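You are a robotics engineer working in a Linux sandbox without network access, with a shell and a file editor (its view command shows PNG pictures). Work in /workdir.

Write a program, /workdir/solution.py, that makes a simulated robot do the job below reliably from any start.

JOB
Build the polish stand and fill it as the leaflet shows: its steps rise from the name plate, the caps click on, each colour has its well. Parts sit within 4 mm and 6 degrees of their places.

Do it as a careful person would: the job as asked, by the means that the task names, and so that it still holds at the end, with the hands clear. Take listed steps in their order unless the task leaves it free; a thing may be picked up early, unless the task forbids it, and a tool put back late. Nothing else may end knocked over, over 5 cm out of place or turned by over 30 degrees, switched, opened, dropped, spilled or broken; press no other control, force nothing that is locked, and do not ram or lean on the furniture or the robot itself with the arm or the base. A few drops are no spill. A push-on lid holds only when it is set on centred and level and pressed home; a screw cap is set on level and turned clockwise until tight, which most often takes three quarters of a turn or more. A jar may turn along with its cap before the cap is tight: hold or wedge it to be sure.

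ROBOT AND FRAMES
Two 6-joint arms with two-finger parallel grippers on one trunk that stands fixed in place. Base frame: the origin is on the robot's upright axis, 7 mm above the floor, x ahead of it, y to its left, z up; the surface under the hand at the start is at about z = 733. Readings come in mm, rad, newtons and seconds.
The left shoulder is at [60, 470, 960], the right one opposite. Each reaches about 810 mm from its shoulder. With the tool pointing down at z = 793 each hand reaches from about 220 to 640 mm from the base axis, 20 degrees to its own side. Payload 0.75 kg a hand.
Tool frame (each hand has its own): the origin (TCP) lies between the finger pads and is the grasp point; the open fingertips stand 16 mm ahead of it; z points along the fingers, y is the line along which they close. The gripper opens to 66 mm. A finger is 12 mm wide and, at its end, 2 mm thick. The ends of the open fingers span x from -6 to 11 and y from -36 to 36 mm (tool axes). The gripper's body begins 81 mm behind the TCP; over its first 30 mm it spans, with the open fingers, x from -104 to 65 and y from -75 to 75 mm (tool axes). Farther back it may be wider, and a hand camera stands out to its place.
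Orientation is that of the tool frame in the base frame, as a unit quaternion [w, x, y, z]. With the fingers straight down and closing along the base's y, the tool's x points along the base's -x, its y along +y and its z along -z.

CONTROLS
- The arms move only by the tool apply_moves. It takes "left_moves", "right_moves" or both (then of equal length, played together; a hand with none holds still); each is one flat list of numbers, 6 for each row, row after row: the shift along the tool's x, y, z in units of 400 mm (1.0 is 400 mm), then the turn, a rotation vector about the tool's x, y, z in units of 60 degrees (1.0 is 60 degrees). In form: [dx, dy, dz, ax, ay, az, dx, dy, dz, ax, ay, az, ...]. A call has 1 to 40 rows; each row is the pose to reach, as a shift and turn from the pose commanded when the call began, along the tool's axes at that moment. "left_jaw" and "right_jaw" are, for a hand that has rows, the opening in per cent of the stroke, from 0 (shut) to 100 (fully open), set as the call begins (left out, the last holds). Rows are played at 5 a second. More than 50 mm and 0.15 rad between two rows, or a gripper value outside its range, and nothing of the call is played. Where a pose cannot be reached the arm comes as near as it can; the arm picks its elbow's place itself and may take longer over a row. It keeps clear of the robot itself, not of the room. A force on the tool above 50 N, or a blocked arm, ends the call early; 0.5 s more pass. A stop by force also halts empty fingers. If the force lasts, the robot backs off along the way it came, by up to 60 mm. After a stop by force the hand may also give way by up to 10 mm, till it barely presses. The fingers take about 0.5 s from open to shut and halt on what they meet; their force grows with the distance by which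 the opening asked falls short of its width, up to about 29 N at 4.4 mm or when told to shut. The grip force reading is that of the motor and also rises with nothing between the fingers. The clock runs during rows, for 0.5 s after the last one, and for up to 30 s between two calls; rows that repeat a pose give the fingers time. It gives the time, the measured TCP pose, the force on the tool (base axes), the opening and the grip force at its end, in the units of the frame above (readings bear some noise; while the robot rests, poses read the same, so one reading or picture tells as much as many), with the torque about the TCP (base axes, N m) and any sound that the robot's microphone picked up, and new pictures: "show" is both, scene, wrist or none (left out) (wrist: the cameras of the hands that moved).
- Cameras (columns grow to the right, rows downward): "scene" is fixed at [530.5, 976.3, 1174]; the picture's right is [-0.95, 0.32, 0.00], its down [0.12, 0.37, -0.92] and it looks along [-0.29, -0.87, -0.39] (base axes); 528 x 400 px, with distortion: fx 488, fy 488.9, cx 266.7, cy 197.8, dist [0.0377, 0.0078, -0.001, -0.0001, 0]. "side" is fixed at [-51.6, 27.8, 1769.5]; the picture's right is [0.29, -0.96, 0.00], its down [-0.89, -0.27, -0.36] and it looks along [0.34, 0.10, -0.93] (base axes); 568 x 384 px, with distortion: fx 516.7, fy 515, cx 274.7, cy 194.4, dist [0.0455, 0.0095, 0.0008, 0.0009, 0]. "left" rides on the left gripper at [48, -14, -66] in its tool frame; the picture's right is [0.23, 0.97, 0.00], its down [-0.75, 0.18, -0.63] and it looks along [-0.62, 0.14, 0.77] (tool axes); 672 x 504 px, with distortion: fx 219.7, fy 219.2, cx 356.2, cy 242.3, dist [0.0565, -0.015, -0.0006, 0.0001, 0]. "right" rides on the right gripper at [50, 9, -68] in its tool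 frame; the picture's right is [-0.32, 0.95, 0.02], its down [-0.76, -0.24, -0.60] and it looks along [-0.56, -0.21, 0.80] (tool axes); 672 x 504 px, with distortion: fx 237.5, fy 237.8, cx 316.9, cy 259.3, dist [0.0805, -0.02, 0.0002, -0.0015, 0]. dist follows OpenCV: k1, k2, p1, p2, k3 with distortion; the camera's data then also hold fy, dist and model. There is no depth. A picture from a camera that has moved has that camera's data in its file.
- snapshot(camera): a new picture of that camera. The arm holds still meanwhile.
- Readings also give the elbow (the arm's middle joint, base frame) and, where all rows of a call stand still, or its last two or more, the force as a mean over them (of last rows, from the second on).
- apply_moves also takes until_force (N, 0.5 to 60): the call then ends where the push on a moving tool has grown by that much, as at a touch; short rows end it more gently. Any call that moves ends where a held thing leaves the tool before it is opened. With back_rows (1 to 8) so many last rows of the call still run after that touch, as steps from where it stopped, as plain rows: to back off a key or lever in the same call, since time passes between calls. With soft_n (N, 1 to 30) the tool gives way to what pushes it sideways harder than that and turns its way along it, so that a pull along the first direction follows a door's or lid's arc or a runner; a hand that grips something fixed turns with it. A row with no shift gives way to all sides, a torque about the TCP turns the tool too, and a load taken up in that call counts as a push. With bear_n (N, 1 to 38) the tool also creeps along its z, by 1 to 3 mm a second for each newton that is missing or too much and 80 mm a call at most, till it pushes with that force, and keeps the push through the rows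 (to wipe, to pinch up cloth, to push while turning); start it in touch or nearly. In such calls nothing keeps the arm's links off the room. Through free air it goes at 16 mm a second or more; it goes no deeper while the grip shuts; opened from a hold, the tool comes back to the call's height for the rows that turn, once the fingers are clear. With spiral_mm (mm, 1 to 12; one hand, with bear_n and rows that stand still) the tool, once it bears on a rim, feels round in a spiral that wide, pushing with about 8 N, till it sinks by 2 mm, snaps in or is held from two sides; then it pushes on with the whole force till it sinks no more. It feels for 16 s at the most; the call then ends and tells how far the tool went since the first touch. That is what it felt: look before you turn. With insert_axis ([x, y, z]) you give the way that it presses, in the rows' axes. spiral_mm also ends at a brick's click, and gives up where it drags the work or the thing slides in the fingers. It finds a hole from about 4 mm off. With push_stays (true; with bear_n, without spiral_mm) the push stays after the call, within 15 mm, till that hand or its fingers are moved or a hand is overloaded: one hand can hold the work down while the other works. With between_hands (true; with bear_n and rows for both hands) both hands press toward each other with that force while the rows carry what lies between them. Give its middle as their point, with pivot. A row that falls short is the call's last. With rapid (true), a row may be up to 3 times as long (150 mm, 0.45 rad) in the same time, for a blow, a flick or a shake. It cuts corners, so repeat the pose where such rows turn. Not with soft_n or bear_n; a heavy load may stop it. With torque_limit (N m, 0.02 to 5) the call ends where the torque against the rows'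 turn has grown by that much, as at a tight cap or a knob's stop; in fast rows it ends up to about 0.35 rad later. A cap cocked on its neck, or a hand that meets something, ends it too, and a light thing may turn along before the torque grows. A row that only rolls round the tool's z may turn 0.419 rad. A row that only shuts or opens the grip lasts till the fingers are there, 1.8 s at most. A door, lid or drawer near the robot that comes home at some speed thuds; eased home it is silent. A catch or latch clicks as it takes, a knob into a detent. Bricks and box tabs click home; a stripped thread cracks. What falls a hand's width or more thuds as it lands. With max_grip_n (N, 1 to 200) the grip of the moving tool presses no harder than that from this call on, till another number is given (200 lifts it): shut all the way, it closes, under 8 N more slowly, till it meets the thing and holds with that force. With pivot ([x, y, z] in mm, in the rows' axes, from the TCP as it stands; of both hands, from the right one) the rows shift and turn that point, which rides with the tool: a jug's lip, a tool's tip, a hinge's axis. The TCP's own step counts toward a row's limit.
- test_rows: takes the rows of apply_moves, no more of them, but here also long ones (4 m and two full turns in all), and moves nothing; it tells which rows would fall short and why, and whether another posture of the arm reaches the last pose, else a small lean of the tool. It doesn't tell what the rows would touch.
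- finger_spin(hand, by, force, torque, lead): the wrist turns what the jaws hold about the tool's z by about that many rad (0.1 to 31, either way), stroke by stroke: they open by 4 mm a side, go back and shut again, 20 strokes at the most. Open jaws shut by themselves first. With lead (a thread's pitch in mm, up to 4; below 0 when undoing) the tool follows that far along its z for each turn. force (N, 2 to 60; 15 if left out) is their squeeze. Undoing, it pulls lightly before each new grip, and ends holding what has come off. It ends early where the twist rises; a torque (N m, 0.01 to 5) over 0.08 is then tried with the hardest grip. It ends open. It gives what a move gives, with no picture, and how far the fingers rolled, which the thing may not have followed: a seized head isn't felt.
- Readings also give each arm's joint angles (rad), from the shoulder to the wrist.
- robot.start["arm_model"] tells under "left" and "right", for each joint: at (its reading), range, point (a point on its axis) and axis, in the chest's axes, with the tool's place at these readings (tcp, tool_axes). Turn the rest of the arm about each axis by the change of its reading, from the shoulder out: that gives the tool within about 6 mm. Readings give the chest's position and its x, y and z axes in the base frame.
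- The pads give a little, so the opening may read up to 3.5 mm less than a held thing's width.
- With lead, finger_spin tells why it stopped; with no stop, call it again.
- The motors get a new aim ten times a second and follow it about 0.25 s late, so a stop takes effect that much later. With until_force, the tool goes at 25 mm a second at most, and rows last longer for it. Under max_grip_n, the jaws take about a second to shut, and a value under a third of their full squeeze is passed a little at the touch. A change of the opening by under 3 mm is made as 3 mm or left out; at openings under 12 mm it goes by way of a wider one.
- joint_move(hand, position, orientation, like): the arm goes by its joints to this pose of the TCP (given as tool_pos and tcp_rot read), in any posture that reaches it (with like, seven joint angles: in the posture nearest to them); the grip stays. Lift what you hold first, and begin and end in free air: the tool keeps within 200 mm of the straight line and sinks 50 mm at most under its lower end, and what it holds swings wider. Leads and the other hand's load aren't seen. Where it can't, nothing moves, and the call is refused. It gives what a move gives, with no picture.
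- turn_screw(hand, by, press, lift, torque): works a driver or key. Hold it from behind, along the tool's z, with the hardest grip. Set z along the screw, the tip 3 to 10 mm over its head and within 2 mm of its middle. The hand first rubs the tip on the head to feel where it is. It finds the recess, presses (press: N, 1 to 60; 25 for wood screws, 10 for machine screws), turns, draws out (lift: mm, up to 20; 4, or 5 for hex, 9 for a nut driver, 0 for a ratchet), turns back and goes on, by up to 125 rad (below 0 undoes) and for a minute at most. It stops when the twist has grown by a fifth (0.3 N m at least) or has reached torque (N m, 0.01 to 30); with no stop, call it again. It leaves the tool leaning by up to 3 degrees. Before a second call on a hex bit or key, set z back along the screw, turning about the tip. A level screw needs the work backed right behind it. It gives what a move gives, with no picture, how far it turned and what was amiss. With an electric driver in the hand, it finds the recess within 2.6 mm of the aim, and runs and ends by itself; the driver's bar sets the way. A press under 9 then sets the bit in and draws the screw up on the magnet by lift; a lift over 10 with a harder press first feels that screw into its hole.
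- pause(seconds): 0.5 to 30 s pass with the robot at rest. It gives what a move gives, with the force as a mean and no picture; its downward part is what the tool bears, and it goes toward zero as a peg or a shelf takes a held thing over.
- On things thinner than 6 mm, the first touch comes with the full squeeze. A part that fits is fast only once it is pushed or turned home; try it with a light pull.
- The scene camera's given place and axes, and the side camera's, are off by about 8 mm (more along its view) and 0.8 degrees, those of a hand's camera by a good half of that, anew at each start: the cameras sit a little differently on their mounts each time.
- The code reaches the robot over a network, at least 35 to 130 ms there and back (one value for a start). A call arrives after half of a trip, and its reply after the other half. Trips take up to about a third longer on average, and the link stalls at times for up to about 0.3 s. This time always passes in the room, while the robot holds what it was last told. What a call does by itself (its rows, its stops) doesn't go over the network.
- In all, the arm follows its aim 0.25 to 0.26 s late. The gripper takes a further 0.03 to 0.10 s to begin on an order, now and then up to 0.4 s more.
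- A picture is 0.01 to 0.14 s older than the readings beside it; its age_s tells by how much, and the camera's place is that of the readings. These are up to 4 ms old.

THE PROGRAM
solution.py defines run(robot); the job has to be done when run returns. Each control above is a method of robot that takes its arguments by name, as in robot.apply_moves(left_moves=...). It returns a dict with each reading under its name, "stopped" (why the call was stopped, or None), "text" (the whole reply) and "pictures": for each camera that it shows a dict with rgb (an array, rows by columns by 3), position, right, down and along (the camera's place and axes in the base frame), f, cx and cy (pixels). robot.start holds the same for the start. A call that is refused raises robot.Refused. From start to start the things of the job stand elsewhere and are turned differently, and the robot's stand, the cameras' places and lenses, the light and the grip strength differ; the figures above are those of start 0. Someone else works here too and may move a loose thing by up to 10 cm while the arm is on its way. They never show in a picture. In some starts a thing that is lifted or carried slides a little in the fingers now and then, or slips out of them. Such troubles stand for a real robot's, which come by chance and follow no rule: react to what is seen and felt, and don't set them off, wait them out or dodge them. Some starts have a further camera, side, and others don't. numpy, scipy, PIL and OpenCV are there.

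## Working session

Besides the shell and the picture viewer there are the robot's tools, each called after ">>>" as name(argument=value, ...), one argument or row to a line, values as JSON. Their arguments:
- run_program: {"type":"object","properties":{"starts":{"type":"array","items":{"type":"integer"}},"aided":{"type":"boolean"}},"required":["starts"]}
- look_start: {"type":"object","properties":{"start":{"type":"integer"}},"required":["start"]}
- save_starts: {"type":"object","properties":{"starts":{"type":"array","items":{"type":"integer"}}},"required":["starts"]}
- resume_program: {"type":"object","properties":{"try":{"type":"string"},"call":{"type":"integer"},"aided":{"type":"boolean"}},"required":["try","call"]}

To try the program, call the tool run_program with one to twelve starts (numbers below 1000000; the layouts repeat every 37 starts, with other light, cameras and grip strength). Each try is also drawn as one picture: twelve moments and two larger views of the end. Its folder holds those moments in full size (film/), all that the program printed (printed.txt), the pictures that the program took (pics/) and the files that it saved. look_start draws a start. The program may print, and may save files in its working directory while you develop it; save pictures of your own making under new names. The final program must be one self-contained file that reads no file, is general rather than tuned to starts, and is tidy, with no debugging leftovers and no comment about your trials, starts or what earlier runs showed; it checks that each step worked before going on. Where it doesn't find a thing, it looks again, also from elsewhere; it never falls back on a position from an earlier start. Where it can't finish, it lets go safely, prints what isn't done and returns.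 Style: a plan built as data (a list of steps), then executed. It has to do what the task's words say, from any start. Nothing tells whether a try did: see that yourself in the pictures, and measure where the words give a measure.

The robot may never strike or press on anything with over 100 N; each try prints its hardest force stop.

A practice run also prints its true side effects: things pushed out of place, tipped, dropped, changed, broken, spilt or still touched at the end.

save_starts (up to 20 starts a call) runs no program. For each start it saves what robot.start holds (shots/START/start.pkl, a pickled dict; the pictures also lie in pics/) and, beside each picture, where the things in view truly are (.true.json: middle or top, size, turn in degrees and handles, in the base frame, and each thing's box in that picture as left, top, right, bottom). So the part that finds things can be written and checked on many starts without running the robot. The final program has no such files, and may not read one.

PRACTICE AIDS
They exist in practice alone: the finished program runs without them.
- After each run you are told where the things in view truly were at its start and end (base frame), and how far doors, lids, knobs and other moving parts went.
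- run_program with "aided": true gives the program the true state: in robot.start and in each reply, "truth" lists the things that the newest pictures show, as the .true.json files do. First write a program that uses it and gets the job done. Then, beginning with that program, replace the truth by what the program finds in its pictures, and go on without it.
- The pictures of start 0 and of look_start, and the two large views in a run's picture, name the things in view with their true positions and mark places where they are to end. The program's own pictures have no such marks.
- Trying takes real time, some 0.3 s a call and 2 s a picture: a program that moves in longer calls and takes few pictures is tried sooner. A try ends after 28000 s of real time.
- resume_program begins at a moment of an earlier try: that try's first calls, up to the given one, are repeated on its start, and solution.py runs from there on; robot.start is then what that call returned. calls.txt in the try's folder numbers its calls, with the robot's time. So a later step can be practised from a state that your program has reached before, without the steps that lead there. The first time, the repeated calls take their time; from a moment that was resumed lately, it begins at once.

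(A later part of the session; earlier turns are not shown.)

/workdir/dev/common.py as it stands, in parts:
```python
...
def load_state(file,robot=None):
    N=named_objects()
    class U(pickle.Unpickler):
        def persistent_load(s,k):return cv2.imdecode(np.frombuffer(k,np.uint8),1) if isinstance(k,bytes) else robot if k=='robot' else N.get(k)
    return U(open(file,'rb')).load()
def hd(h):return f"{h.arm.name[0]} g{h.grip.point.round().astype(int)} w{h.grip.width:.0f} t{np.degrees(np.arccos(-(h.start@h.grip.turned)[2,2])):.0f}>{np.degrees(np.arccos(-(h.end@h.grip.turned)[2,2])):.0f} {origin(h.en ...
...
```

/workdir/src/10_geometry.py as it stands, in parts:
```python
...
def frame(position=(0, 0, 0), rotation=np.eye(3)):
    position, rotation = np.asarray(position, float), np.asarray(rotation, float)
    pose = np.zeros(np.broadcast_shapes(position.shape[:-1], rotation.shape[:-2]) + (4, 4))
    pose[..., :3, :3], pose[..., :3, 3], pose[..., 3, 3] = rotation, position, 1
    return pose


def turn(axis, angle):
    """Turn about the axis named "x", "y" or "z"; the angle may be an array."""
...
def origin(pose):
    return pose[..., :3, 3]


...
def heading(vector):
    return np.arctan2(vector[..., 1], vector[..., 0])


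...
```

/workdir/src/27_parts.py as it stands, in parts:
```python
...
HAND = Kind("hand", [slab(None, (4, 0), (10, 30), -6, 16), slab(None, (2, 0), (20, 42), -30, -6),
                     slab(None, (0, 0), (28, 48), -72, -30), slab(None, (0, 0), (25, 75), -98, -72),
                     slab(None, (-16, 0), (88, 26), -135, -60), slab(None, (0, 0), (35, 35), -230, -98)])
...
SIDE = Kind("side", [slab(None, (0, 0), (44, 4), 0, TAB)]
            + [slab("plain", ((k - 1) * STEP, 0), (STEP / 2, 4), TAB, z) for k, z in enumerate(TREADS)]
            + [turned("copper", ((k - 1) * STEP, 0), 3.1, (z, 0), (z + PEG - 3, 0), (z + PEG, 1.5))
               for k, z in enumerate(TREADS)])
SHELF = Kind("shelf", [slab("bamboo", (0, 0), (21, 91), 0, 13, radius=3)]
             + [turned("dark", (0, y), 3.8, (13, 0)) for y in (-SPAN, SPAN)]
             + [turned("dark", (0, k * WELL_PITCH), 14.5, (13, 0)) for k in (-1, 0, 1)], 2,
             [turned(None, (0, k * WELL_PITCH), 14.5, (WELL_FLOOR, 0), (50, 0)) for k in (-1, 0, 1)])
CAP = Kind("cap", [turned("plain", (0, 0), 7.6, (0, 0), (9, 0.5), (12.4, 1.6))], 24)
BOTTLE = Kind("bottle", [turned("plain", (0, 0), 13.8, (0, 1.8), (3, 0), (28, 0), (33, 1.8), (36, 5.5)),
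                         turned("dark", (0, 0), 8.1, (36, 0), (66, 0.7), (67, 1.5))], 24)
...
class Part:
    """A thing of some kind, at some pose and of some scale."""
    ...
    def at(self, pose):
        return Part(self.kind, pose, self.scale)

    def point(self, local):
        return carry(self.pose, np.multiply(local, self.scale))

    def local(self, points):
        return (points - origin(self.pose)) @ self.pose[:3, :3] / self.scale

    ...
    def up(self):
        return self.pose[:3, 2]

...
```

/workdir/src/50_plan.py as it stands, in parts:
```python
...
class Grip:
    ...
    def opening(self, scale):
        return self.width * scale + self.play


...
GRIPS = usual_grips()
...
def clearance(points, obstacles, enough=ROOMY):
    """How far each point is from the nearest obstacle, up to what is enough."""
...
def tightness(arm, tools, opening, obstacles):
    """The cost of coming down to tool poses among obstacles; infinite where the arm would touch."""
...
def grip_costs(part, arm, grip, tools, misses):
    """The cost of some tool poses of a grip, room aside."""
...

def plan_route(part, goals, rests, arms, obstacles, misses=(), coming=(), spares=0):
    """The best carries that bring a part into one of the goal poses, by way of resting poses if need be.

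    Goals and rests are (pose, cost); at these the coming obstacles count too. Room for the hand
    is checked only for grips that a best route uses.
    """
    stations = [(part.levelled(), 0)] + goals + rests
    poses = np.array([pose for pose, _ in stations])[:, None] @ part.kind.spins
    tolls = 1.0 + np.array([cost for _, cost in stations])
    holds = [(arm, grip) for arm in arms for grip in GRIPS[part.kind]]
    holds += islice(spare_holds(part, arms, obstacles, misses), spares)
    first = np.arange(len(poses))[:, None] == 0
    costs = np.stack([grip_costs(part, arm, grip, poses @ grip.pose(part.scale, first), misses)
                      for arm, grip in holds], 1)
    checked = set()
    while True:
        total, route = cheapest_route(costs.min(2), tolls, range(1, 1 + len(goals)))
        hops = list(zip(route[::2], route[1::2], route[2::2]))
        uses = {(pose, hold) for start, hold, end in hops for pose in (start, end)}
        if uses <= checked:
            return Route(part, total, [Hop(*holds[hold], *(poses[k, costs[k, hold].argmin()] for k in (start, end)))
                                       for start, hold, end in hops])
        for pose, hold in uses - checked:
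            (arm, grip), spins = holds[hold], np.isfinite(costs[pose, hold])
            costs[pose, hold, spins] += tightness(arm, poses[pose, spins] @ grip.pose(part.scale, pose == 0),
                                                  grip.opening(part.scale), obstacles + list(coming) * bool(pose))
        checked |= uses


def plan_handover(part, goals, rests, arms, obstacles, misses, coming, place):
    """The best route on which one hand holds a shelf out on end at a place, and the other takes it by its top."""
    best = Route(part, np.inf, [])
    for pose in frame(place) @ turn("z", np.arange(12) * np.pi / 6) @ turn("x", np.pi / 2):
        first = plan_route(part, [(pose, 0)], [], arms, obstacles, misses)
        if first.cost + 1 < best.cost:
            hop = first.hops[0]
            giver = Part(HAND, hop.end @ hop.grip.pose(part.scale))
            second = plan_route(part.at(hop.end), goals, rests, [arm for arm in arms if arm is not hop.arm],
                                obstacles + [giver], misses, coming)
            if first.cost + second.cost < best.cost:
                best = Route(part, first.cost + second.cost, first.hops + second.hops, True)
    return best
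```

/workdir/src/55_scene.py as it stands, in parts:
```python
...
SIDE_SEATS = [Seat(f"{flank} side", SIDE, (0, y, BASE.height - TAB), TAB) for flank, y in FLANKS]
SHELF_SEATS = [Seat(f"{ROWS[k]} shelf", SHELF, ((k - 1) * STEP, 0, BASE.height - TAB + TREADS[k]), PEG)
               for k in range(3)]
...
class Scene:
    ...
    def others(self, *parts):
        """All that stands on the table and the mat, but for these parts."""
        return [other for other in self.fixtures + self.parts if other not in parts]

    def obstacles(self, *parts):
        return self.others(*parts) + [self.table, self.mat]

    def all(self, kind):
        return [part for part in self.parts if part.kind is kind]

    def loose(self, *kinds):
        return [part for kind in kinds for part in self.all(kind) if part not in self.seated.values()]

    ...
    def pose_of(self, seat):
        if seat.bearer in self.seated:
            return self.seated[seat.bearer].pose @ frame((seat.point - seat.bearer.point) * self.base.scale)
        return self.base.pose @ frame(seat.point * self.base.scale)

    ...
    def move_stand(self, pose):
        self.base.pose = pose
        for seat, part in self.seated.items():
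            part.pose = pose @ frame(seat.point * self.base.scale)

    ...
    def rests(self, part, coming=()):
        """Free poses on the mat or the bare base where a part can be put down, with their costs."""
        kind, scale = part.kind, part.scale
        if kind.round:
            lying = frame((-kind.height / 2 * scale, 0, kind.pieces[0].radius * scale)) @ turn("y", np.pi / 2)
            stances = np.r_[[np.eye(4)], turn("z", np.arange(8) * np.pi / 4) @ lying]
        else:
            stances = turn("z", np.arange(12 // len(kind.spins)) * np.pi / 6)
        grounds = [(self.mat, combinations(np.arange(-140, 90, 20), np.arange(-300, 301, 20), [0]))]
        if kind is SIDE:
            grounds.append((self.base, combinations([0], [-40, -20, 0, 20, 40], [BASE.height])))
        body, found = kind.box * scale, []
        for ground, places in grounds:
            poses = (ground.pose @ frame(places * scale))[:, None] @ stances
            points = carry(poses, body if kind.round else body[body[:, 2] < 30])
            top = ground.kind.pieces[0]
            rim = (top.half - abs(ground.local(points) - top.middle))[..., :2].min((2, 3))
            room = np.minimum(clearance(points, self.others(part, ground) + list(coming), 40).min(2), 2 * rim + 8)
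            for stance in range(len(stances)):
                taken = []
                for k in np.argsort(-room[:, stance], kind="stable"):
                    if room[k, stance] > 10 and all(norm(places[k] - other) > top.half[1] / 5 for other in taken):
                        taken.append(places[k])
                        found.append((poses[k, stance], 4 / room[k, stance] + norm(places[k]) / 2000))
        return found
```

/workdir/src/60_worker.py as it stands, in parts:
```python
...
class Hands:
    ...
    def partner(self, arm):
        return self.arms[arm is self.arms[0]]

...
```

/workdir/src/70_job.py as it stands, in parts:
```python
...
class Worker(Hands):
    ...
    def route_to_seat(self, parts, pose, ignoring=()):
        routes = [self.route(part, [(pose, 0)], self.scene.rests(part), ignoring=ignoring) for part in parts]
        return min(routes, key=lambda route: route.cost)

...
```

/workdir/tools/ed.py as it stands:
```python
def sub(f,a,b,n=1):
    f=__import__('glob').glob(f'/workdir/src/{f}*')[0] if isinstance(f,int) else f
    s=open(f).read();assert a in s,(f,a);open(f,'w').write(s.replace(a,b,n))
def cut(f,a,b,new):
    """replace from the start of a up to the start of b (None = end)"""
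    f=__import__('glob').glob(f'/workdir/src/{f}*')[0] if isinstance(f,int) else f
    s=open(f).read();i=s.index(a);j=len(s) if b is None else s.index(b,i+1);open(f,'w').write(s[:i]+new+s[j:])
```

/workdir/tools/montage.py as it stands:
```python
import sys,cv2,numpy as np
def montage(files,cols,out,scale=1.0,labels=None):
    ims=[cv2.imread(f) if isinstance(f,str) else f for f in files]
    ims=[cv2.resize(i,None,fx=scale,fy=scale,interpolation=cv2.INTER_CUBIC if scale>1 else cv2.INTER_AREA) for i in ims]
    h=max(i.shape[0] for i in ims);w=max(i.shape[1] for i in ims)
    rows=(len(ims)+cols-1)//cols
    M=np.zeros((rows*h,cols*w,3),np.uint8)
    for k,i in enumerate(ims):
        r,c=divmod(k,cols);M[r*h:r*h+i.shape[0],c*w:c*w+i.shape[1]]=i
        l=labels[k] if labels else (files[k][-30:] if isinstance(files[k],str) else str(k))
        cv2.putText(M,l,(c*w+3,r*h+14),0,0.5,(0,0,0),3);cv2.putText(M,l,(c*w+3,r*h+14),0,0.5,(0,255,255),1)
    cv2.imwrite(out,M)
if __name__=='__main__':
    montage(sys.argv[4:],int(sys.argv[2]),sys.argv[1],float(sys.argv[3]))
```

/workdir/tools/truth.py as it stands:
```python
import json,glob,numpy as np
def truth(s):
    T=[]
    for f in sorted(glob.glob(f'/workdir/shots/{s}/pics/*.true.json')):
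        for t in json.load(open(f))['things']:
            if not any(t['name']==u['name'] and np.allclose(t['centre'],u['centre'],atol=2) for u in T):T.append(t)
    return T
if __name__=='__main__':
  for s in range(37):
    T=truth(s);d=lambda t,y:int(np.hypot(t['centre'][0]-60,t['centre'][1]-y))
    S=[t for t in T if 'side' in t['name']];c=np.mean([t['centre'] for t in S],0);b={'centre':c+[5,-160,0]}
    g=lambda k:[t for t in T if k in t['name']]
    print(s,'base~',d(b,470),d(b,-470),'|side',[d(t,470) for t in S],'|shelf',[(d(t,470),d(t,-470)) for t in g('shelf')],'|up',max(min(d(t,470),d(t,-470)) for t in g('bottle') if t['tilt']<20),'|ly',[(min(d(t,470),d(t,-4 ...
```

```bash
cd /workdir && ./py - <<'E'
from env import *
run='030_start79'
w=load_state(f'/tmp/w_{run}.pkl');sc=w.scene
p=[p for p in sc.all(SHELF) if p.up[2]<.9][0]
obs=sc.obstacles(p);place=MEETING+Z*sc.mat.lowest
for k,pose in enumerate(frame(place) @ turn("z", np.arange(12) * np.pi / 6) @ turn("x", np.pi / 2)):
    first=plan_route(p,[(pose,0)],[],w.arms,obs)
    print(k,pose[:3,2].round(2),first.cost,' | '.join(map(hd,first.hops)))
    if first.hops:
        hop=first.hops[0];giver=Part(HAND,hop.end@hop.grip.pose(p.scale));q=p.at(hop.end);arm=w.partner(hop.arm)
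        for j,g in enumerate(GRIPS[SHELF]):
            tools=q.pose@SHELF.spins@g.pose(q.scale);c=grip_costs(q,arm,g,tools,[])
            if np.isfinite(c).any():print('     ',j,g.point,g.width,c,tightness(arm,tools,g.opening(q.scale),obs),tightness(arm,tools,g.opening(q.scale),[giver]),tools[:,2,2])
E
```

```text
0 [ 0. -1.  0.] 1.1588058090034306 l g[ 0 15  5] w42 t14>60 [380   0 988]L
      0 [0.  0.  6.5] 42 [ inf 0.39] [inf  0.] [inf  0.] [ 0.71 -0.71]
      1 [0. 0. 9.] 42 [ inf 0.64] [inf  0.] [inf  0.] [ 0.71 -0.71]
      2 [ 0.  25.   6.5] 42 [ inf 0.48] [inf  0.] [inf  0.] [ 0.71 -0.71]
      3 [ 0. 25.  9.] 42 [ inf 0.73] [inf  0.] [inf  0.] [ 0.71 -0.71]
      4 [ 0.  50.   6.5] 42 [ inf 0.76] [inf  0.] [inf  0.] [ 0.71 -0.71]
      5 [ 0. 50.  9.] 42 [ inf 1.01] [inf  0.] [inf  0.] [ 0.71 -0.71]
      7 [0.  0.  6.5] 42 [ inf 0.28] [0. 0.] [ inf 0.87] [ 0.5 -0.5]
      8 [0. 0. 9.] 42 [ inf 0.53] [0. 0.] [5.98 0.26] [ 0.5 -0.5]
      9 [ 0.  25.   6.5] 42 [ inf 0.38] [0. 0.] [inf  0.] [ 0.5 -0.5]
      10 [ 0. 25.  9.] 42 [ inf 0.63] [0. 0.] [inf  0.] [ 0.5 -0.5]
      11 [ 0.  50.   6.5] 42 [ inf 0.65] [0.71 0.  ] [inf  0.] [ 0.5 -0.5]
      12 [ 0. 50.  9.] 42 [inf 0.9] [0.71 0.  ] [inf  0.] [ 0.5 -0.5]
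      14 [0.  0.  6.5] 42 [ inf 0.26] [0. 0.] [4.98 3.88] [ 0.26 -0.26]
      15 [0. 0. 9.] 42 [ inf 0.51] [0. 0.] [2.81 1.37] [ 0.26 -0.26]
      16 [ 0.  25.   6.5] 42 [ inf 0.35] [0. 0.] [inf  0.] [ 0.26 -0.26]
      17 [ 0. 25.  9.] 42 [inf 0.6] [0.03 0.  ] [inf  0.] [ 0.26 -0.26]
      18 [ 0.  50.   6.5] 42 [ inf 0.63] [1.29 0.  ] [inf  0.] [ 0.26 -0.26]
      19 [ 0. 50.  9.] 42 [ inf 0.88] [inf  0.] [inf  0.] [ 0.26 -0.26]
      28 [0.  0.  6.5] 42 [0.26  inf] [0. 0.] [3.88 4.39] [-0.26  0.26]
      29 [0. 0. 9.] 42 [0.51  inf] [0. 0.] [1.37 1.54] [-0.26  0.26]
      30 [ 0.  25.   6.5] 42 [0.35  inf] [0. 0.] [inf  0.] [-0.26  0.26]
      31 [ 0. 25.  9.] 42 [0.6 inf] [0. 0.] [inf  0.] [-0.26  0.26]
      32 [ 0.  50.   6.5] 42 [0.64  inf] [0. 0.] [inf  0.] [-0.26  0.26]
      33 [ 0. 50.  9.] 42 [0.89  inf] [0. 0.] [inf  0.] [-0.26  0.26]
      35 [0.  0.  6.5] 42 [0.28  inf] [0. 0.] [0.87 6.33] [-0.5  0.5]
      36 [0. 0. 9.] 42 [0.53  inf] [0. 0.] [0.26 2.97] [-0.5  0.5]
      37 [ 0.  25.   6.5] 42 [0.38  inf] [0. 0.] [inf  0.] [-0.5  0.5]
      38 [ 0. 25.  9.] 42 [0.63  inf] [0. 0.] [inf  0.] [-0.5  0.5]
      39 [ 0.  50.   6.5] 42 [0.65  inf] [0. 0.] [inf  0.] [-0.5  0.5]
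      40 [ 0. 50.  9.] 42 [0.9 inf] [0. 0.] [inf  0.] [-0.5  0.5]
      42 [0.  0.  6.5] 42 [0.39  inf] [0.   0.91] [ 0. inf] [-0.71  0.71]
      43 [0. 0. 9.] 42 [0.64  inf] [0.   0.91] [0.   7.86] [-0.71  0.71]
      44 [ 0.  25.   6.5] 42 [0.48  inf] [0. 0.] [inf  0.] [-0.71  0.71]
      45 [ 0. 25.  9.] 42 [0.73  inf] [0. 0.] [inf  0.] [-0.71  0.71]
      46 [ 0.  50.   6.5] 42 [0.76  inf] [0. 0.] [inf  0.] [-0.71  0.71]
      47 [ 0. 50.  9.] 42 [1.01  inf] [0. 0.] [5.72 0.  ] [-0.71  0.71]
      61 [0.  0.  6.5] 42 [ inf 0.39] [0.91 0.  ] [inf  0.] [ 0.71 -0.71]
      62 [0. 0. 9.] 42 [ inf 0.64] [0.91 0.  ] [7.86 0.  ] [ 0.71 -0.71]
      63 [ 0.  25.   6.5] 42 [ inf 0.48] [inf  0.] [inf  0.] [ 0.71 -0.71]
      64 [ 0. 25.  9.] 42 [ inf 0.73] [inf  0.] [inf  0.] [ 0.71 -0.71]
      65 [ 0.  50.   6.5] 42 [ inf 0.76] [inf  0.] [inf  0.] [ 0.71 -0.71]
      66 [ 0. 50.  9.] 42 [ inf 1.01] [inf  0.] [inf  0.] [ 0.71 -0.71]
      68 [0.  0.  6.5] 42 [ inf 0.28] [0. 0.] [6.33 0.87] [ 0.5 -0.5]
      69 [0. 0. 9.] 42 [ inf 0.53] [0. 0.] [2.97 0.26] [ 0.5 -0.5]
      70 [ 0.  25.   6.5] 42 [ inf 0.38] [0. 0.] [inf  0.] [ 0.5 -0.5]
      71 [ 0. 25.  9.] 42 [ inf 0.63] [0. 0.] [inf  0.] [ 0.5 -0.5]
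      72 [ 0.  50.   6.5] 42 [ inf 0.65] [0. 0.] [inf  0.] [ 0.5 -0.5]
      73 [ 0. 50.  9.] 42 [inf 0.9] [0. 0.] [inf  0.] [ 0.5 -0.5]
      75 [0.  0.  6.5] 42 [ inf 0.26] [0. 0.] [4.39 3.88] [ 0.26 -0.26]
      76 [0. 0. 9.] 42 [ inf 0.51] [0. 0.] [1.54 1.37] [ 0.26 -0.26]
      77 [ 0.  25.   6.5] 42 [ inf 0.35] [0. 0.] [inf  0.] [ 0.26 -0.26]
      78 [ 0. 25.  9.] 42 [inf 0.6] [0. 0.] [inf  0.] [ 0.26 -0.26]
      79 [ 0.  50.   6.5] 42 [ inf 0.63] [0. 0.] [inf  0.] [ 0.26 -0.26]
      80 [ 0. 50.  9.] 42 [ inf 0.88] [0. 0.] [inf  0.] [ 0.26 -0.26]
      89 [0.  0.  6.5] 42 [0.26  inf] [0. 0.] [3.88 4.98] [-0.26  0.26]
      90 [0. 0. 9.] 42 [0.51  inf] [0. 0.] [1.37 2.81] [-0.26  0.26]
      91 [ 0.  25.   6.5] 42 [0.35  inf] [0. 0.] [inf  0.] [-0.26  0.26]
      92 [ 0. 25.  9.] 42 [0.6 inf] [0. 0.] [inf  0.] [-0.26  0.26]
      93 [ 0.  50.   6.5] 42 [0.64  inf] [0. 0.] [inf  0.] [-0.26  0.26]
      94 [ 0. 50.  9.] 42 [0.88  inf] [0. 0.] [inf  0.] [-0.26  0.26]
      96 [0.  0.  6.5] 42 [0.28  inf] [0. 0.] [0.87  inf] [-0.5  0.5]
      97 [0. 0. 9.] 42 [0.53  inf] [0. 0.] [0.26 5.98] [-0.5  0.5]
      98 [ 0.  25.   6.5] 42 [0.38  inf] [0. 0.] [inf  0.] [-0.5  0.5]
      99 [ 0. 25.  9.] 42 [0.63  inf] [0. 0.] [inf  0.] [-0.5  0.5]
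      100 [ 0.  50.   6.5] 42 [0.65  inf] [0. 0.] [inf  0.] [-0.5  0.5]
      101 [ 0. 50.  9.] 42 [0.9 inf] [0. 0.] [inf  0.] [-0.5  0.5]
      103 [0.  0.  6.5] 42 [0.39  inf] [ 0. inf] [ 0. inf] [-0.71  0.71]
      104 [0. 0. 9.] 42 [0.64  inf] [ 0. inf] [ 0. inf] [-0.71  0.71]
      105 [ 0.  25.   6.5] 42 [0.48  inf] [0.  0.3] [ inf 0.04] [-0.71  0.71]
      106 [ 0. 25.  9.] 42 [0.73  inf] [0.   0.06] [inf  0.] [-0.71  0.71]
      107 [ 0.  50.   6.5] 42 [0.76  inf] [0. 0.] [inf  0.] [-0.71  0.71]
      108 [ 0. 50.  9.] 42 [1.01  inf] [0. 0.] [5.72 0.  ] [-0.71  0.71]
1 [ 0.5  -0.87  0.  ] 2.161727176041445 l g[ 0 15  5] w42 t2>45 [380   0 988]L
      0 [0.  0.  6.5] 42 [ inf 0.39] [inf  0.] [ inf 2.06] [ 0.71 -0.71]
      1 [0. 0. 9.] 42 [ inf 0.64] [inf  0.] [ inf 0.39] [ 0.71 -0.71]
      2 [ 0.  25.   6.5] 42 [ inf 0.48] [inf  0.] [inf  0.] [ 0.71 -0.71]
      3 [ 0. 25.  9.] 42 [ inf 0.73] [inf  0.] [inf  0.] [ 0.71 -0.71]
      4 [ 0.  50.   6.5] 42 [ inf 0.79] [inf  0.] [inf  0.] [ 0.71 -0.71]
      5 [ 0. 50.  9.] 42 [ inf 1.04] [inf  0.] [inf  0.] [ 0.71 -0.71]
      7 [0.  0.  6.5] 42 [ inf 0.28] [0. 0.] [inf 2.5] [ 0.5 -0.5]
      8 [0. 0. 9.] 42 [ inf 0.53] [0. 0.] [6.67 0.66] [ 0.5 -0.5]
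      9 [ 0.  25.   6.5] 42 [ inf 0.38] [0. 0.] [inf  0.] [ 0.5 -0.5]
      10 [ 0. 25.  9.] 42 [ inf 0.63] [0. 0.] [inf  0.] [ 0.5 -0.5]
      11 [ 0.  50.   6.5] 42 [ inf 0.65] [0.71 0.  ] [inf  0.] [ 0.5 -0.5]
      12 [ 0. 50.  9.] 42 [inf 0.9] [0.7 0. ] [inf  0.] [ 0.5 -0.5]
      14 [0.  0.  6.5] 42 [ inf 0.26] [0. 0.] [inf inf] [ 0.26 -0.26]
      15 [0. 0. 9.] 42 [ inf 0.51] [0. 0.] [7.46 4.36] [ 0.26 -0.26]
      16 [ 0.  25.   6.5] 42 [ inf 0.35] [0. 0.] [inf  0.] [ 0.26 -0.26]
      17 [ 0. 25.  9.] 42 [inf 0.6] [0. 0.] [inf  0.] [ 0.26 -0.26]
      18 [ 0.  50.   6.5] 42 [ inf 0.63] [0.35 0.  ] [inf  0.] [ 0.26 -0.26]
      19 [ 0. 50.  9.] 42 [ inf 0.88] [0.58 0.  ] [inf  0.] [ 0.26 -0.26]
      28 [0.  0.  6.5] 42 [0.26  inf] [0. 0.] [inf inf] [-0.26  0.26]
      29 [0. 0. 9.] 42 [0.51  inf] [0. 0.] [4.36 7.46] [-0.26  0.26]
      30 [ 0.  25.   6.5] 42 [0.35  inf] [0. 0.] [inf  0.] [-0.26  0.26]
      31 [ 0. 25.  9.] 42 [0.6 inf] [0. 0.] [inf  0.] [-0.26  0.26]
      32 [ 0.  50.   6.5] 42 [0.63  inf] [0. 0.] [ inf 0.96] [-0.26  0.26]
      33 [ 0. 50.  9.] 42 [0.88  inf] [0. 0.] [ inf 0.04] [-0.26  0.26]
      35 [0.  0.  6.5] 42 [0.28  inf] [0. 0.] [2.5 inf] [-0.5  0.5]
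      36 [0. 0. 9.] 42 [0.53  inf] [0. 0.] [0.66 6.05] [-0.5  0.5]
      37 [ 0.  25.   6.5] 42 [0.38  inf] [0. 0.] [inf  0.] [-0.5  0.5]
      38 [ 0. 25.  9.] 42 [0.63  inf] [0. 0.] [inf  0.] [-0.5  0.5]
      39 [ 0.  50.   6.5] 42 [0.65  inf] [0. 0.] [ inf 0.71] [-0.5  0.5]
      40 [ 0. 50.  9.] 42 [0.9 inf] [0. 0.] [ inf 0.02] [-0.5  0.5]
      42 [0.  0.  6.5] 42 [0.39  inf] [0.   0.91] [1.28  inf] [-0.71  0.71]
      43 [0. 0. 9.] 42 [0.64  inf] [0.   0.91] [0.18  inf] [-0.71  0.71]
      44 [ 0.  25.   6.5] 42 [0.48  inf] [0. 0.] [inf  0.] [-0.71  0.71]
      45 [ 0. 25.  9.] 42 [0.73  inf] [0. 0.] [inf  0.] [-0.71  0.71]
      46 [ 0.  50.   6.5] 42 [0.76  inf] [0. 0.] [ inf 0.58] [-0.71  0.71]
      47 [ 0. 50.  9.] 42 [1.01  inf] [0. 0.] [6.54 0.01] [-0.71  0.71]
      61 [0.  0.  6.5] 42 [ inf 0.39] [0.91 0.  ] [ inf 1.28] [ 0.71 -0.71]
      62 [0. 0. 9.] 42 [ inf 0.64] [0.91 0.  ] [ inf 0.18] [ 0.71 -0.71]
      63 [ 0.  25.   6.5] 42 [ inf 0.48] [inf  0.] [inf  0.] [ 0.71 -0.71]
      64 [ 0. 25.  9.] 42 [ inf 0.73] [inf  0.] [inf  0.] [ 0.71 -0.71]
      65 [ 0.  50.   6.5] 42 [ inf 0.77] [inf  0.] [inf  0.] [ 0.71 -0.71]
      66 [ 0. 50.  9.] 42 [ inf 1.02] [inf  0.] [inf  0.] [ 0.71 -0.71]
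      68 [0.  0.  6.5] 42 [ inf 0.28] [0. 0.] [inf 2.5] [ 0.5 -0.5]
      69 [0. 0. 9.] 42 [ inf 0.53] [0. 0.] [6.05 0.66] [ 0.5 -0.5]
      70 [ 0.  25.   6.5] 42 [ inf 0.38] [0. 0.] [inf  0.] [ 0.5 -0.5]
      71 [ 0. 25.  9.] 42 [ inf 0.63] [0. 0.] [inf  0.] [ 0.5 -0.5]
      72 [ 0.  50.   6.5] 42 [ inf 0.65] [0. 0.] [inf  0.] [ 0.5 -0.5]
      73 [ 0. 50.  9.] 42 [inf 0.9] [0. 0.] [inf  0.] [ 0.5 -0.5]
      75 [0.  0.  6.5] 42 [ inf 0.26] [0. 0.] [inf inf] [ 0.26 -0.26]
      76 [0. 0. 9.] 42 [ inf 0.51] [0. 0.] [7.46 4.36] [ 0.26 -0.26]
      77 [ 0.  25.   6.5] 42 [ inf 0.35] [0. 0.] [inf  0.] [ 0.26 -0.26]
      78 [ 0. 25.  9.] 42 [inf 0.6] [0. 0.] [inf  0.] [ 0.26 -0.26]
      79 [ 0.  50.   6.5] 42 [ inf 0.63] [0. 0.] [inf  0.] [ 0.26 -0.26]
      80 [ 0. 50.  9.] 42 [ inf 0.88] [0. 0.] [inf  0.] [ 0.26 -0.26]
      89 [0.  0.  6.5] 42 [0.26  inf] [0. 0.] [inf inf] [-0.26  0.26]
      90 [0. 0. 9.] 42 [0.51  inf] [0. 0.] [4.36 7.46] [-0.26  0.26]
      91 [ 0.  25.   6.5] 42 [0.35  inf] [0. 0.] [inf  0.] [-0.26  0.26]
      92 [ 0. 25.  9.] 42 [0.6 inf] [0. 0.] [inf  0.] [-0.26  0.26]
      93 [ 0.  50.   6.5] 42 [0.63  inf] [0. 0.] [ inf 0.96] [-0.26  0.26]
      94 [ 0. 50.  9.] 42 [0.88  inf] [0. 0.] [ inf 0.04] [-0.26  0.26]
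      96 [0.  0.  6.5] 42 [0.28  inf] [0. 0.] [2.5 inf] [-0.5  0.5]
      97 [0. 0. 9.] 42 [0.53  inf] [0. 0.] [0.66 6.67] [-0.5  0.5]
      98 [ 0.  25.   6.5] 42 [0.38  inf] [0. 0.] [inf  0.] [-0.5  0.5]
      99 [ 0. 25.  9.] 42 [0.63  inf] [0. 0.] [inf  0.] [-0.5  0.5]
      100 [ 0.  50.   6.5] 42 [0.65  inf] [0. 0.] [ inf 0.71] [-0.5  0.5]
      101 [ 0. 50.  9.] 42 [0.9 inf] [0. 0.] [ inf 0.02] [-0.5  0.5]
      103 [0.  0.  6.5] 42 [0.39  inf] [ 0. inf] [2.06  inf] [-0.71  0.71]
      104 [0. 0. 9.] 42 [0.64  inf] [ 0. inf] [0.39  inf] [-0.71  0.71]
      105 [ 0.  25.   6.5] 42 [0.48  inf] [0.  0.5] [ inf 0.18] [-0.71  0.71]
      106 [ 0. 25.  9.] 42 [0.73  inf] [0.   0.17] [inf  0.] [-0.71  0.71]
      107 [ 0.  50.   6.5] 42 [0.76  inf] [0. 0.] [ inf 0.58] [-0.71  0.71]
      108 [ 0. 50.  9.] 42 [1.01  inf] [0. 0.] [6.54 0.01] [-0.71  0.71]
2 [ 0.87 -0.5   0.  ] 1.1662994060996257 l g[ 0 15  5] w42 t14>60 [380   0 988]L
      51 [ 0. 40.  5.] 42 [0.63  inf] [0. 0.] [inf inf] [-0.5  0.5]
      55 [ 0. 40.  5.] 42 [0.86  inf] [0. 0.] [inf inf] [-0.71  0.71]
      112 [ 0. 40.  5.] 42 [0.6 inf] [0. 0.] [inf inf] [-0.5  0.5]
      116 [ 0. 40.  5.] 42 [0.81  inf] [0. 0.] [inf inf] [-0.71  0.71]
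3 [ 1. -0.  0.] 1.1588058090034306 l g[ 0 15  5] w42 t14>60 [380   0 988]L
      49 [0. 0. 5.] 42 [0.18  inf] [0.   0.01] [inf inf] [-0.5  0.5]
      50 [ 0. 15.  5.] 42 [0.15  inf] [0. 0.] [inf inf] [-0.5  0.5]
      51 [ 0. 40.  5.] 42 [0.24  inf] [0. 0.] [inf inf] [-0.5  0.5]
      53 [0. 0. 5.] 42 [0.12  inf] [ 0. inf] [inf inf] [-0.71  0.71]
      54 [ 0. 15.  5.] 42 [0.09  inf] [0.   0.35] [inf inf] [-0.71  0.71]
      55 [ 0. 40.  5.] 42 [0.18  inf] [0. 0.] [inf inf] [-0.71  0.71]
      57 [0. 0. 5.] 42 [0.07  inf] [ 0. inf] [inf inf] [-0.87  0.87]
      58 [ 0. 15.  5.] 42 [0.04  inf] [0.   1.28] [inf inf] [-0.87  0.87]
      110 [0. 0. 5.] 42 [0.18  inf] [0.   0.31] [inf inf] [-0.5  0.5]
      111 [ 0. 15.  5.] 42 [0.15  inf] [0. 0.] [inf inf] [-0.5  0.5]
      112 [ 0. 40.  5.] 42 [0.24  inf] [0. 0.] [inf inf] [-0.5  0.5]
      114 [0. 0. 5.] 42 [0.12  inf] [0.   8.07] [inf inf] [-0.71  0.71]
      115 [ 0. 15.  5.] 42 [0.09  inf] [0.   0.16] [inf inf] [-0.71  0.71]
      116 [ 0. 40.  5.] 42 [0.18  inf] [0. 0.] [inf inf] [-0.71  0.71]
      118 [0. 0. 5.] 42 [0.07  inf] [0.  1.5] [inf inf] [-0.87  0.87]
4 [0.87 0.5  0.  ] 1.7084049464182307 l g[ 0 40  5] w42 t14>60 [380   0 988]L
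      49 [0. 0. 5.] 42 [0.19  inf] [0. 0.] [inf inf] [-0.5  0.5]
      50 [ 0. 15.  5.] 42 [0.16  inf] [0. 0.] [inf inf] [-0.5  0.5]
      51 [ 0. 40.  5.] 42 [0.25  inf] [0. 0.] [inf inf] [-0.5  0.5]
      53 [0. 0. 5.] 42 [0.12  inf] [0.   0.93] [inf inf] [-0.71  0.71]
      54 [ 0. 15.  5.] 42 [0.09  inf] [0. 0.] [inf inf] [-0.71  0.71]
      55 [ 0. 40.  5.] 42 [0.18  inf] [0. 0.] [inf inf] [-0.71  0.71]
      57 [0. 0. 5.] 42 [0.07  inf] [ 0. inf] [inf inf] [-0.87  0.87]
      58 [ 0. 15.  5.] 42 [0.04  inf] [0.   3.21] [inf inf] [-0.87  0.87]
      110 [0. 0. 5.] 42 [0.19  inf] [0. 0.] [inf inf] [-0.5  0.5]
      111 [ 0. 15.  5.] 42 [0.16  inf] [0. 0.] [inf inf] [-0.5  0.5]
      112 [ 0. 40.  5.] 42 [0.25  inf] [0. 0.] [inf inf] [-0.5  0.5]
      114 [0. 0. 5.] 42 [0.12  inf] [0. 0.] [inf inf] [-0.71  0.71]
      115 [ 0. 15.  5.] 42 [0.09  inf] [0. 0.] [inf inf] [-0.71  0.71]
      116 [ 0. 40.  5.] 42 [0.18  inf] [0. 0.] [inf inf] [-0.71  0.71]
      118 [0. 0. 5.] 42 [0.07  inf] [0.   6.81] [inf inf] [-0.87  0.87]
5 [0.5  0.87 0.  ] inf 
6 [0. 1. 0.] inf 
7 [-0.5   0.87  0.  ] inf 
8 [-0.87  0.5   0.  ] inf 
9 [-1.  0.  0.] inf 
10 [-0.87 -0.5   0.  ] inf 
11 [-0.5  -0.87  0.  ] 1.1588058090034306 l g[ 0 15  5] w42 t14>60 [380   0 988]L
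      0 [0.  0.  6.5] 42 [ inf 0.45] [inf  0.] [inf  0.] [ 0.71 -0.71]
      1 [0. 0. 9.] 42 [inf 0.7] [inf  0.] [inf  0.] [ 0.71 -0.71]
      2 [ 0.  25.   6.5] 42 [ inf 0.49] [inf  0.] [inf  0.] [ 0.71 -0.71]
      3 [ 0. 25.  9.] 42 [ inf 0.74] [inf  0.] [inf  0.] [ 0.71 -0.71]
      4 [ 0.  50.   6.5] 42 [ inf 0.76] [inf  0.] [inf  0.] [ 0.71 -0.71]
      5 [ 0. 50.  9.] 42 [ inf 1.01] [inf  0.] [inf  0.] [ 0.71 -0.71]
      11 [ 0.  50.   6.5] 42 [ inf 1.28] [1.48 0.  ] [inf  0.] [ 0.5 -0.5]
      12 [ 0. 50.  9.] 42 [ inf 1.54] [1.48 0.  ] [inf  0.] [ 0.5 -0.5]
      42 [0.  0.  6.5] 42 [0.92  inf] [0.   0.98] [ 0. inf] [-0.71  0.71]
      43 [0. 0. 9.] 42 [1.16  inf] [0.   0.85] [0.   7.86] [-0.71  0.71]
      44 [ 0.  25.   6.5] 42 [0.95  inf] [0. 0.] [inf  0.] [-0.71  0.71]
      45 [ 0. 25.  9.] 42 [1.19  inf] [0. 0.] [inf  0.] [-0.71  0.71]
      46 [ 0.  50.   6.5] 42 [1.14  inf] [0. 0.] [inf  0.] [-0.71  0.71]
      47 [ 0. 50.  9.] 42 [1.38  inf] [0. 0.] [5.72 0.  ] [-0.71  0.71]
      61 [0.  0.  6.5] 42 [ inf 0.92] [0.98 0.  ] [inf  0.] [ 0.71 -0.71]
      62 [0. 0. 9.] 42 [ inf 1.16] [0.85 0.  ] [7.86 0.  ] [ 0.71 -0.71]
      63 [ 0.  25.   6.5] 42 [ inf 1.07] [inf  0.] [inf  0.] [ 0.71 -0.71]
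      64 [ 0. 25.  9.] 42 [ inf 1.31] [inf  0.] [inf  0.] [ 0.71 -0.71]
      65 [ 0.  50.   6.5] 42 [ inf 1.39] [inf  0.] [inf  0.] [ 0.71 -0.71]
      66 [ 0. 50.  9.] 42 [ inf 1.64] [inf  0.] [inf  0.] [ 0.71 -0.71]
      72 [ 0.  50.   6.5] 42 [ inf 1.35] [0. 0.] [inf  0.] [ 0.5 -0.5]
      73 [ 0. 50.  9.] 42 [ inf 1.61] [0. 0.] [inf  0.] [ 0.5 -0.5]
      103 [0.  0.  6.5] 42 [0.45  inf] [ 0. inf] [ 0. inf] [-0.71  0.71]
      104 [0. 0. 9.] 42 [0.7 inf] [ 0. inf] [ 0. inf] [-0.71  0.71]
      105 [ 0.  25.   6.5] 42 [0.63  inf] [0. 0.] [ inf 0.04] [-0.71  0.71]
      106 [ 0. 25.  9.] 42 [0.89  inf] [0. 0.] [inf  0.] [-0.71  0.71]
      107 [ 0.  50.   6.5] 42 [1.04  inf] [0. 0.] [inf  0.] [-0.71  0.71]
      108 [ 0. 50.  9.] 42 [1.3 inf] [0. 0.] [5.72 0.  ] [-0.71  0.71]
```

```bash
cd /workdir && ./py - <<'E'
from env import *
for run in ['030_start42','030_start79','030_start227']:
    w=load_state(f'/tmp/w_{run}.pkl');sc=w.scene
    p=[p for p in sc.all(SHELF) if p.up[2]<.9][0]
    for s,q in zip(SIDE_SEATS+SHELF_SEATS[:2],sc.all(SIDE)+[q for q in sc.all(SHELF) if q is not p]):sc.seated[s]=q
    sc.move_stand(sc.base.pose)
    t=time.time();r=w.route_to_seat([p],sc.pose_of(SHELF_SEATS[2]));print(run,r.cost,r.handover,' | '.join(map(hd,r.hops)),time.time()-t)
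    print([(origin(a)[:2].round().tolist(),round(c,2)) for a,c in sc.rests(p)],origin(sc.base.pose))
E
```

```text
030_start42 inf False  1.9742040634155273
[([301.0, 310.0], np.float64(0.22)), ([304.0, 232.0], np.float64(0.21)), ([388.0, 509.0], np.float64(0.25)), ([416.0, -53.0], np.float64(0.4)), ([389.0, 489.0], np.float64(0.51))] [420.77 238.3  753.88]
030_start79 inf False  1.8471596240997314
[([301.0, 310.0], np.float64(0.22)), ([304.0, 233.0], np.float64(0.21)), ([388.0, 509.0], np.float64(0.25)), ([377.0, -56.0], np.float64(0.4)), ([389.0, 489.0], np.float64(0.51))] [420.87 238.4  753.36]
030_start227 inf False  1.853060007095337
[([302.0, 271.0], np.float64(0.21)), ([388.0, 508.0], np.float64(0.25)), ([415.0, -54.0], np.float64(0.4)), ([389.0, 489.0], np.float64(0.51))] [420.57 237.59 753.61]
```

```bash
cd /workdir && cat > /tmp/p5.py <<'E'
from env import *
def prep(run):
    w=load_state(f'/tmp/w_{run}.pkl');sc=w.scene
    p=[p for p in sc.all(SHELF) if p.up[2]<.9][0]
    for s,q in zip(SIDE_SEATS+SHELF_SEATS[:2],sc.all(SIDE)+[q for q in sc.all(SHELF) if q is not p]):sc.seated[s]=q
    sc.move_stand(sc.base.pose);return w,sc,p
E
cp /tmp/p5.py tools/p5.py; ./py - <<'E'
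from env import *
exec(open('tools/p5.py').read())
w,sc,p=prep('030_start79')
print([(q.kind.name[0],sc.mat.local(q.middle)[:2].round().tolist()) for q in sc.loose(BOTTLE,CAP)])
for pose,c in sc.rests(p):
    print(sc.mat.local(origin(pose)).round(),np.degrees(heading(pose[:3,0])).round(),[round(plan_route(p.at(pose),[(pose,0)],[],[a],sc.obstacles(p)).cost,2) for a in w.arms], plan_route(p.at(pose),[(sc.pose_of(SHELF_SEATS[2]),0)],[],w.arms,sc.obstacles(p)).cost)
for x in(-140,-135,-130,-145):
  for y in (-240,-220,-200,-180,-160,-140,-120,-100):
    pose=sc.mat.pose@frame(np.array([x,y,0])*p.scale)
    print(x,y,clearance(p.at(pose).point(SHELF.box),sc.others(p)).min().round(),[round(plan_route(p.at(pose),[(pose,0)],[],[a],sc.obstacles(p)).cost,2) for a in w.arms],end=';')
  print()
E
```

```text
[('b', [122.0, -220.0]), ('b', [41.0, -246.0]), ('b', [-22.0, -384.0]), ('b', [170.0, -111.0]), ('b', [24.0, -157.0]), ('b', [-79.0, -139.0]), ('b', [-74.0, -382.0]), ('b', [-131.0, -351.0]), ('b', [-59.0, -224.0]), ('c', [123.0, 62.0]), ('c', [-129.0, 210.0]), ('c', [1.0, 375.0]), ('c', [-48.0, 409.0]), ('c', [-103.0, 409.0]), ('c', [-152.0, 317.0])]
[-120.   80.   -0.] 3.0 [np.float64(1.23), inf] 1.117494330780086
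[-120.    0.    0.] 3.0 [np.float64(1.2), inf] 1.0978940584393195
[-20. 280.   0.] 93.0 [np.float64(1.0), inf] 1.000085116552489
[ -60. -300.    0.] 93.0 [np.float64(2.13), np.float64(1.02)] 1.608493228957823
[-20. 260.  -0.] 123.0 [np.float64(1.0), inf] 1.0001149217126915
-140 -240 6.0 [np.float64(1.06), np.float64(1.03)];-140 -220 25.0 [np.float64(1.01), np.float64(1.09)];-140 -200 25.0 [np.float64(1.0), np.float64(1.1)];-140 -180 26.0 [np.float64(1.07), np.float64(1.14)];-140 -160 25.0 [np.float64(1.19), np.float64(1.31)];-140 -140 26.0 [np.float64(1.29), np.float64(1.4)];-140 -120 25.0 [np.float64(1.2), np.float64(1.93)];-140 -100 26.0 [np.float64(1.19), np.float64(3.52)];
-135 -240 6.0 [np.float64(1.07), np.float64(1.04)];-135 -220 21.0 [np.float64(1.01), np.float64(1.09)];-135 -200 21.0 [np.float64(1.0), np.float64(1.1)];-135 -180 21.0 [np.float64(1.16), np.float64(1.15)];-135 -160 20.0 [np.float64(1.19), np.float64(1.32)];-135 -140 21.0 [np.float64(1.3), np.float64(1.42)];-135 -120 20.0 [np.float64(1.2), np.float64(1.94)];-135 -100 21.0 [np.float64(1.19), np.float64(4.04)];
-130 -240 7.0 [np.float64(1.33), np.float64(1.09)];-130 -220 16.0 [np.float64(1.11), np.float64(1.25)];-130 -200 16.0 [np.float64(1.09), np.float64(1.38)];-130 -180 16.0 [np.float64(1.16), np.float64(1.47)];-130 -160 16.0 [np.float64(1.26), np.float64(1.68)];-130 -140 16.0 [np.float64(1.3), np.float64(1.44)];-130 -120 16.0 [np.float64(1.19), np.float64(2.11)];-130 -100 16.0 [np.float64(1.19), np.float64(5.57)];
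-145 -240 7.0 [np.float64(1.05), np.float64(1.02)];-145 -220 26.0 [np.float64(1.0), np.float64(1.09)];-145 -200 30.0 [np.float64(1.0), np.float64(1.09)];-145 -180 30.0 [np.float64(1.0), np.float64(1.13)];-145 -160 30.0 [np.float64(1.15), np.float64(1.28)];-145 -140 30.0 [np.float64(1.29), np.float64(1.38)];-145 -120 30.0 [np.float64(1.21), np.float64(1.81)];-145 -100 30.0 [np.float64(1.05), np.float64(3.15)];
```

```bash
cd /workdir && ./py - <<'E'
from ed import *
sub(55,"""            rim = (top.half - abs(ground.local(points) - top.middle))[..., :2].min((2, 3))
""","""            rim = (top.half - abs(ground.local(points) - top.middle))[..., :2].min((2, 3)) + 8 * (kind is SHELF)
""")
from env import *
exec(open('tools/p5.py').read())
w,sc,p=prep('030_start79')
obs=sc.obstacles(p);place=MEETING+Z*sc.mat.lowest
pose=frame(place)@turn('x',np.pi/2)
first=plan_route(p,[(pose,0)],[],w.arms,obs);hop=first.hops[0];print(first.cost,hd(hop))
giver=Part(HAND,hop.end@hop.grip.pose(p.scale))
for pose,c in sc.rests(p):
    r=plan_route(p.at(hop.end),[(pose,0)],[],[w.arms[1]],obs+[giver]);print(origin(pose).round(),r.cost)
E
```

```text
1.1588058090034306 l g[ 0 15  5] w42 t14>60 [380   0 988]L
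[301. 310. 754.] inf
[304. 233. 754.] inf
[290. 135. 754.] 3.1711068946596876
[295.  18. 754.] 1.4846315963314005
[428. 491. 754.] inf
[408. 510. 754.] inf
[435. -53. 753.] 1.641245725022402
[389. 489. 754.] inf
[315. 408. 754.] inf
```

```bash
cd /workdir && ./py - <<'E'
from ed import *
sub(50,"def plan_route(part, goals, rests, arms, obstacles, misses=(), coming=(), spares=0):","def plan_route(part, goals, rests, arms, obstacles, misses=(), coming=(), spares=0, giver=None):")
sub(50,"""                      for arm, grip in holds], 1)
    checked = set()
""","""                      for arm, grip in holds], 1)
    costs[0, [arm is giver for arm, _ in holds]] = np.inf
    checked = set()
""")
cut(50,"            giver = Part(HAND","            if first.cost + second","""            hand = Part(HAND, hop.end @ hop.grip.pose(part.scale))
            second = plan_route(part.at(hop.end), goals, rests, arms, obstacles + [hand], misses, coming, giver=hop.arm)
""")
from env import *
exec(open('tools/p5.py').read())
for run in ['030_start42','030_start79','030_start227','024_start116']:
    w,sc,p=prep(run)
    t=time.time();r=w.route_to_seat([p],sc.pose_of(SHELF_SEATS[2]));print(run,r.cost,r.handover,' | '.join(map(hd,r.hops)),time.time()-t)
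for d in (3,6,9,12,15):
    q=p.at(frame(np.array([-.97,-.23,0])*d)@p.pose);sc.parts[sc.parts.index(p)]=q
    r=w.route_to_seat([q],sc.pose_of(SHELF_SEATS[2]));print(d,r.cost,r.handover,' | '.join(map(hd,r.hops)));sc.parts[sc.parts.index(q)]=p
E
```

```text
030_start42 5.11338624945755 True l g[ 0 15  5] w42 t18>45 [380   0 988]L | r g[ 0 25  6] w42 t60>30 [293  76 754] | l g[ 0 50  6] w42 t15>15 [464 240 841] 3.691544771194458
030_start79 4.38698070262652 True l g[ 0 15  5] w42 t14>60 [380   0 988]L | r g[ 0 25  6] w42 t75>15 [295  18 754] | l g[0 0 6] w42 t15>15 [464 240 840] 3.6183900833129883
030_start227 4.496279045392118 True l g[ 0 15  5] w42 t26>60 [380   0 988]L | r g[ 0 25  6] w42 t75>15 [294  37 754] | l g[ 0 25  6] w42 t15>15 [464 240 841] 3.712780475616455
024_start116 inf False  1.715334415435791
3 inf False 
6 inf False 
9 inf False 
12 inf False 
15 inf False 
```

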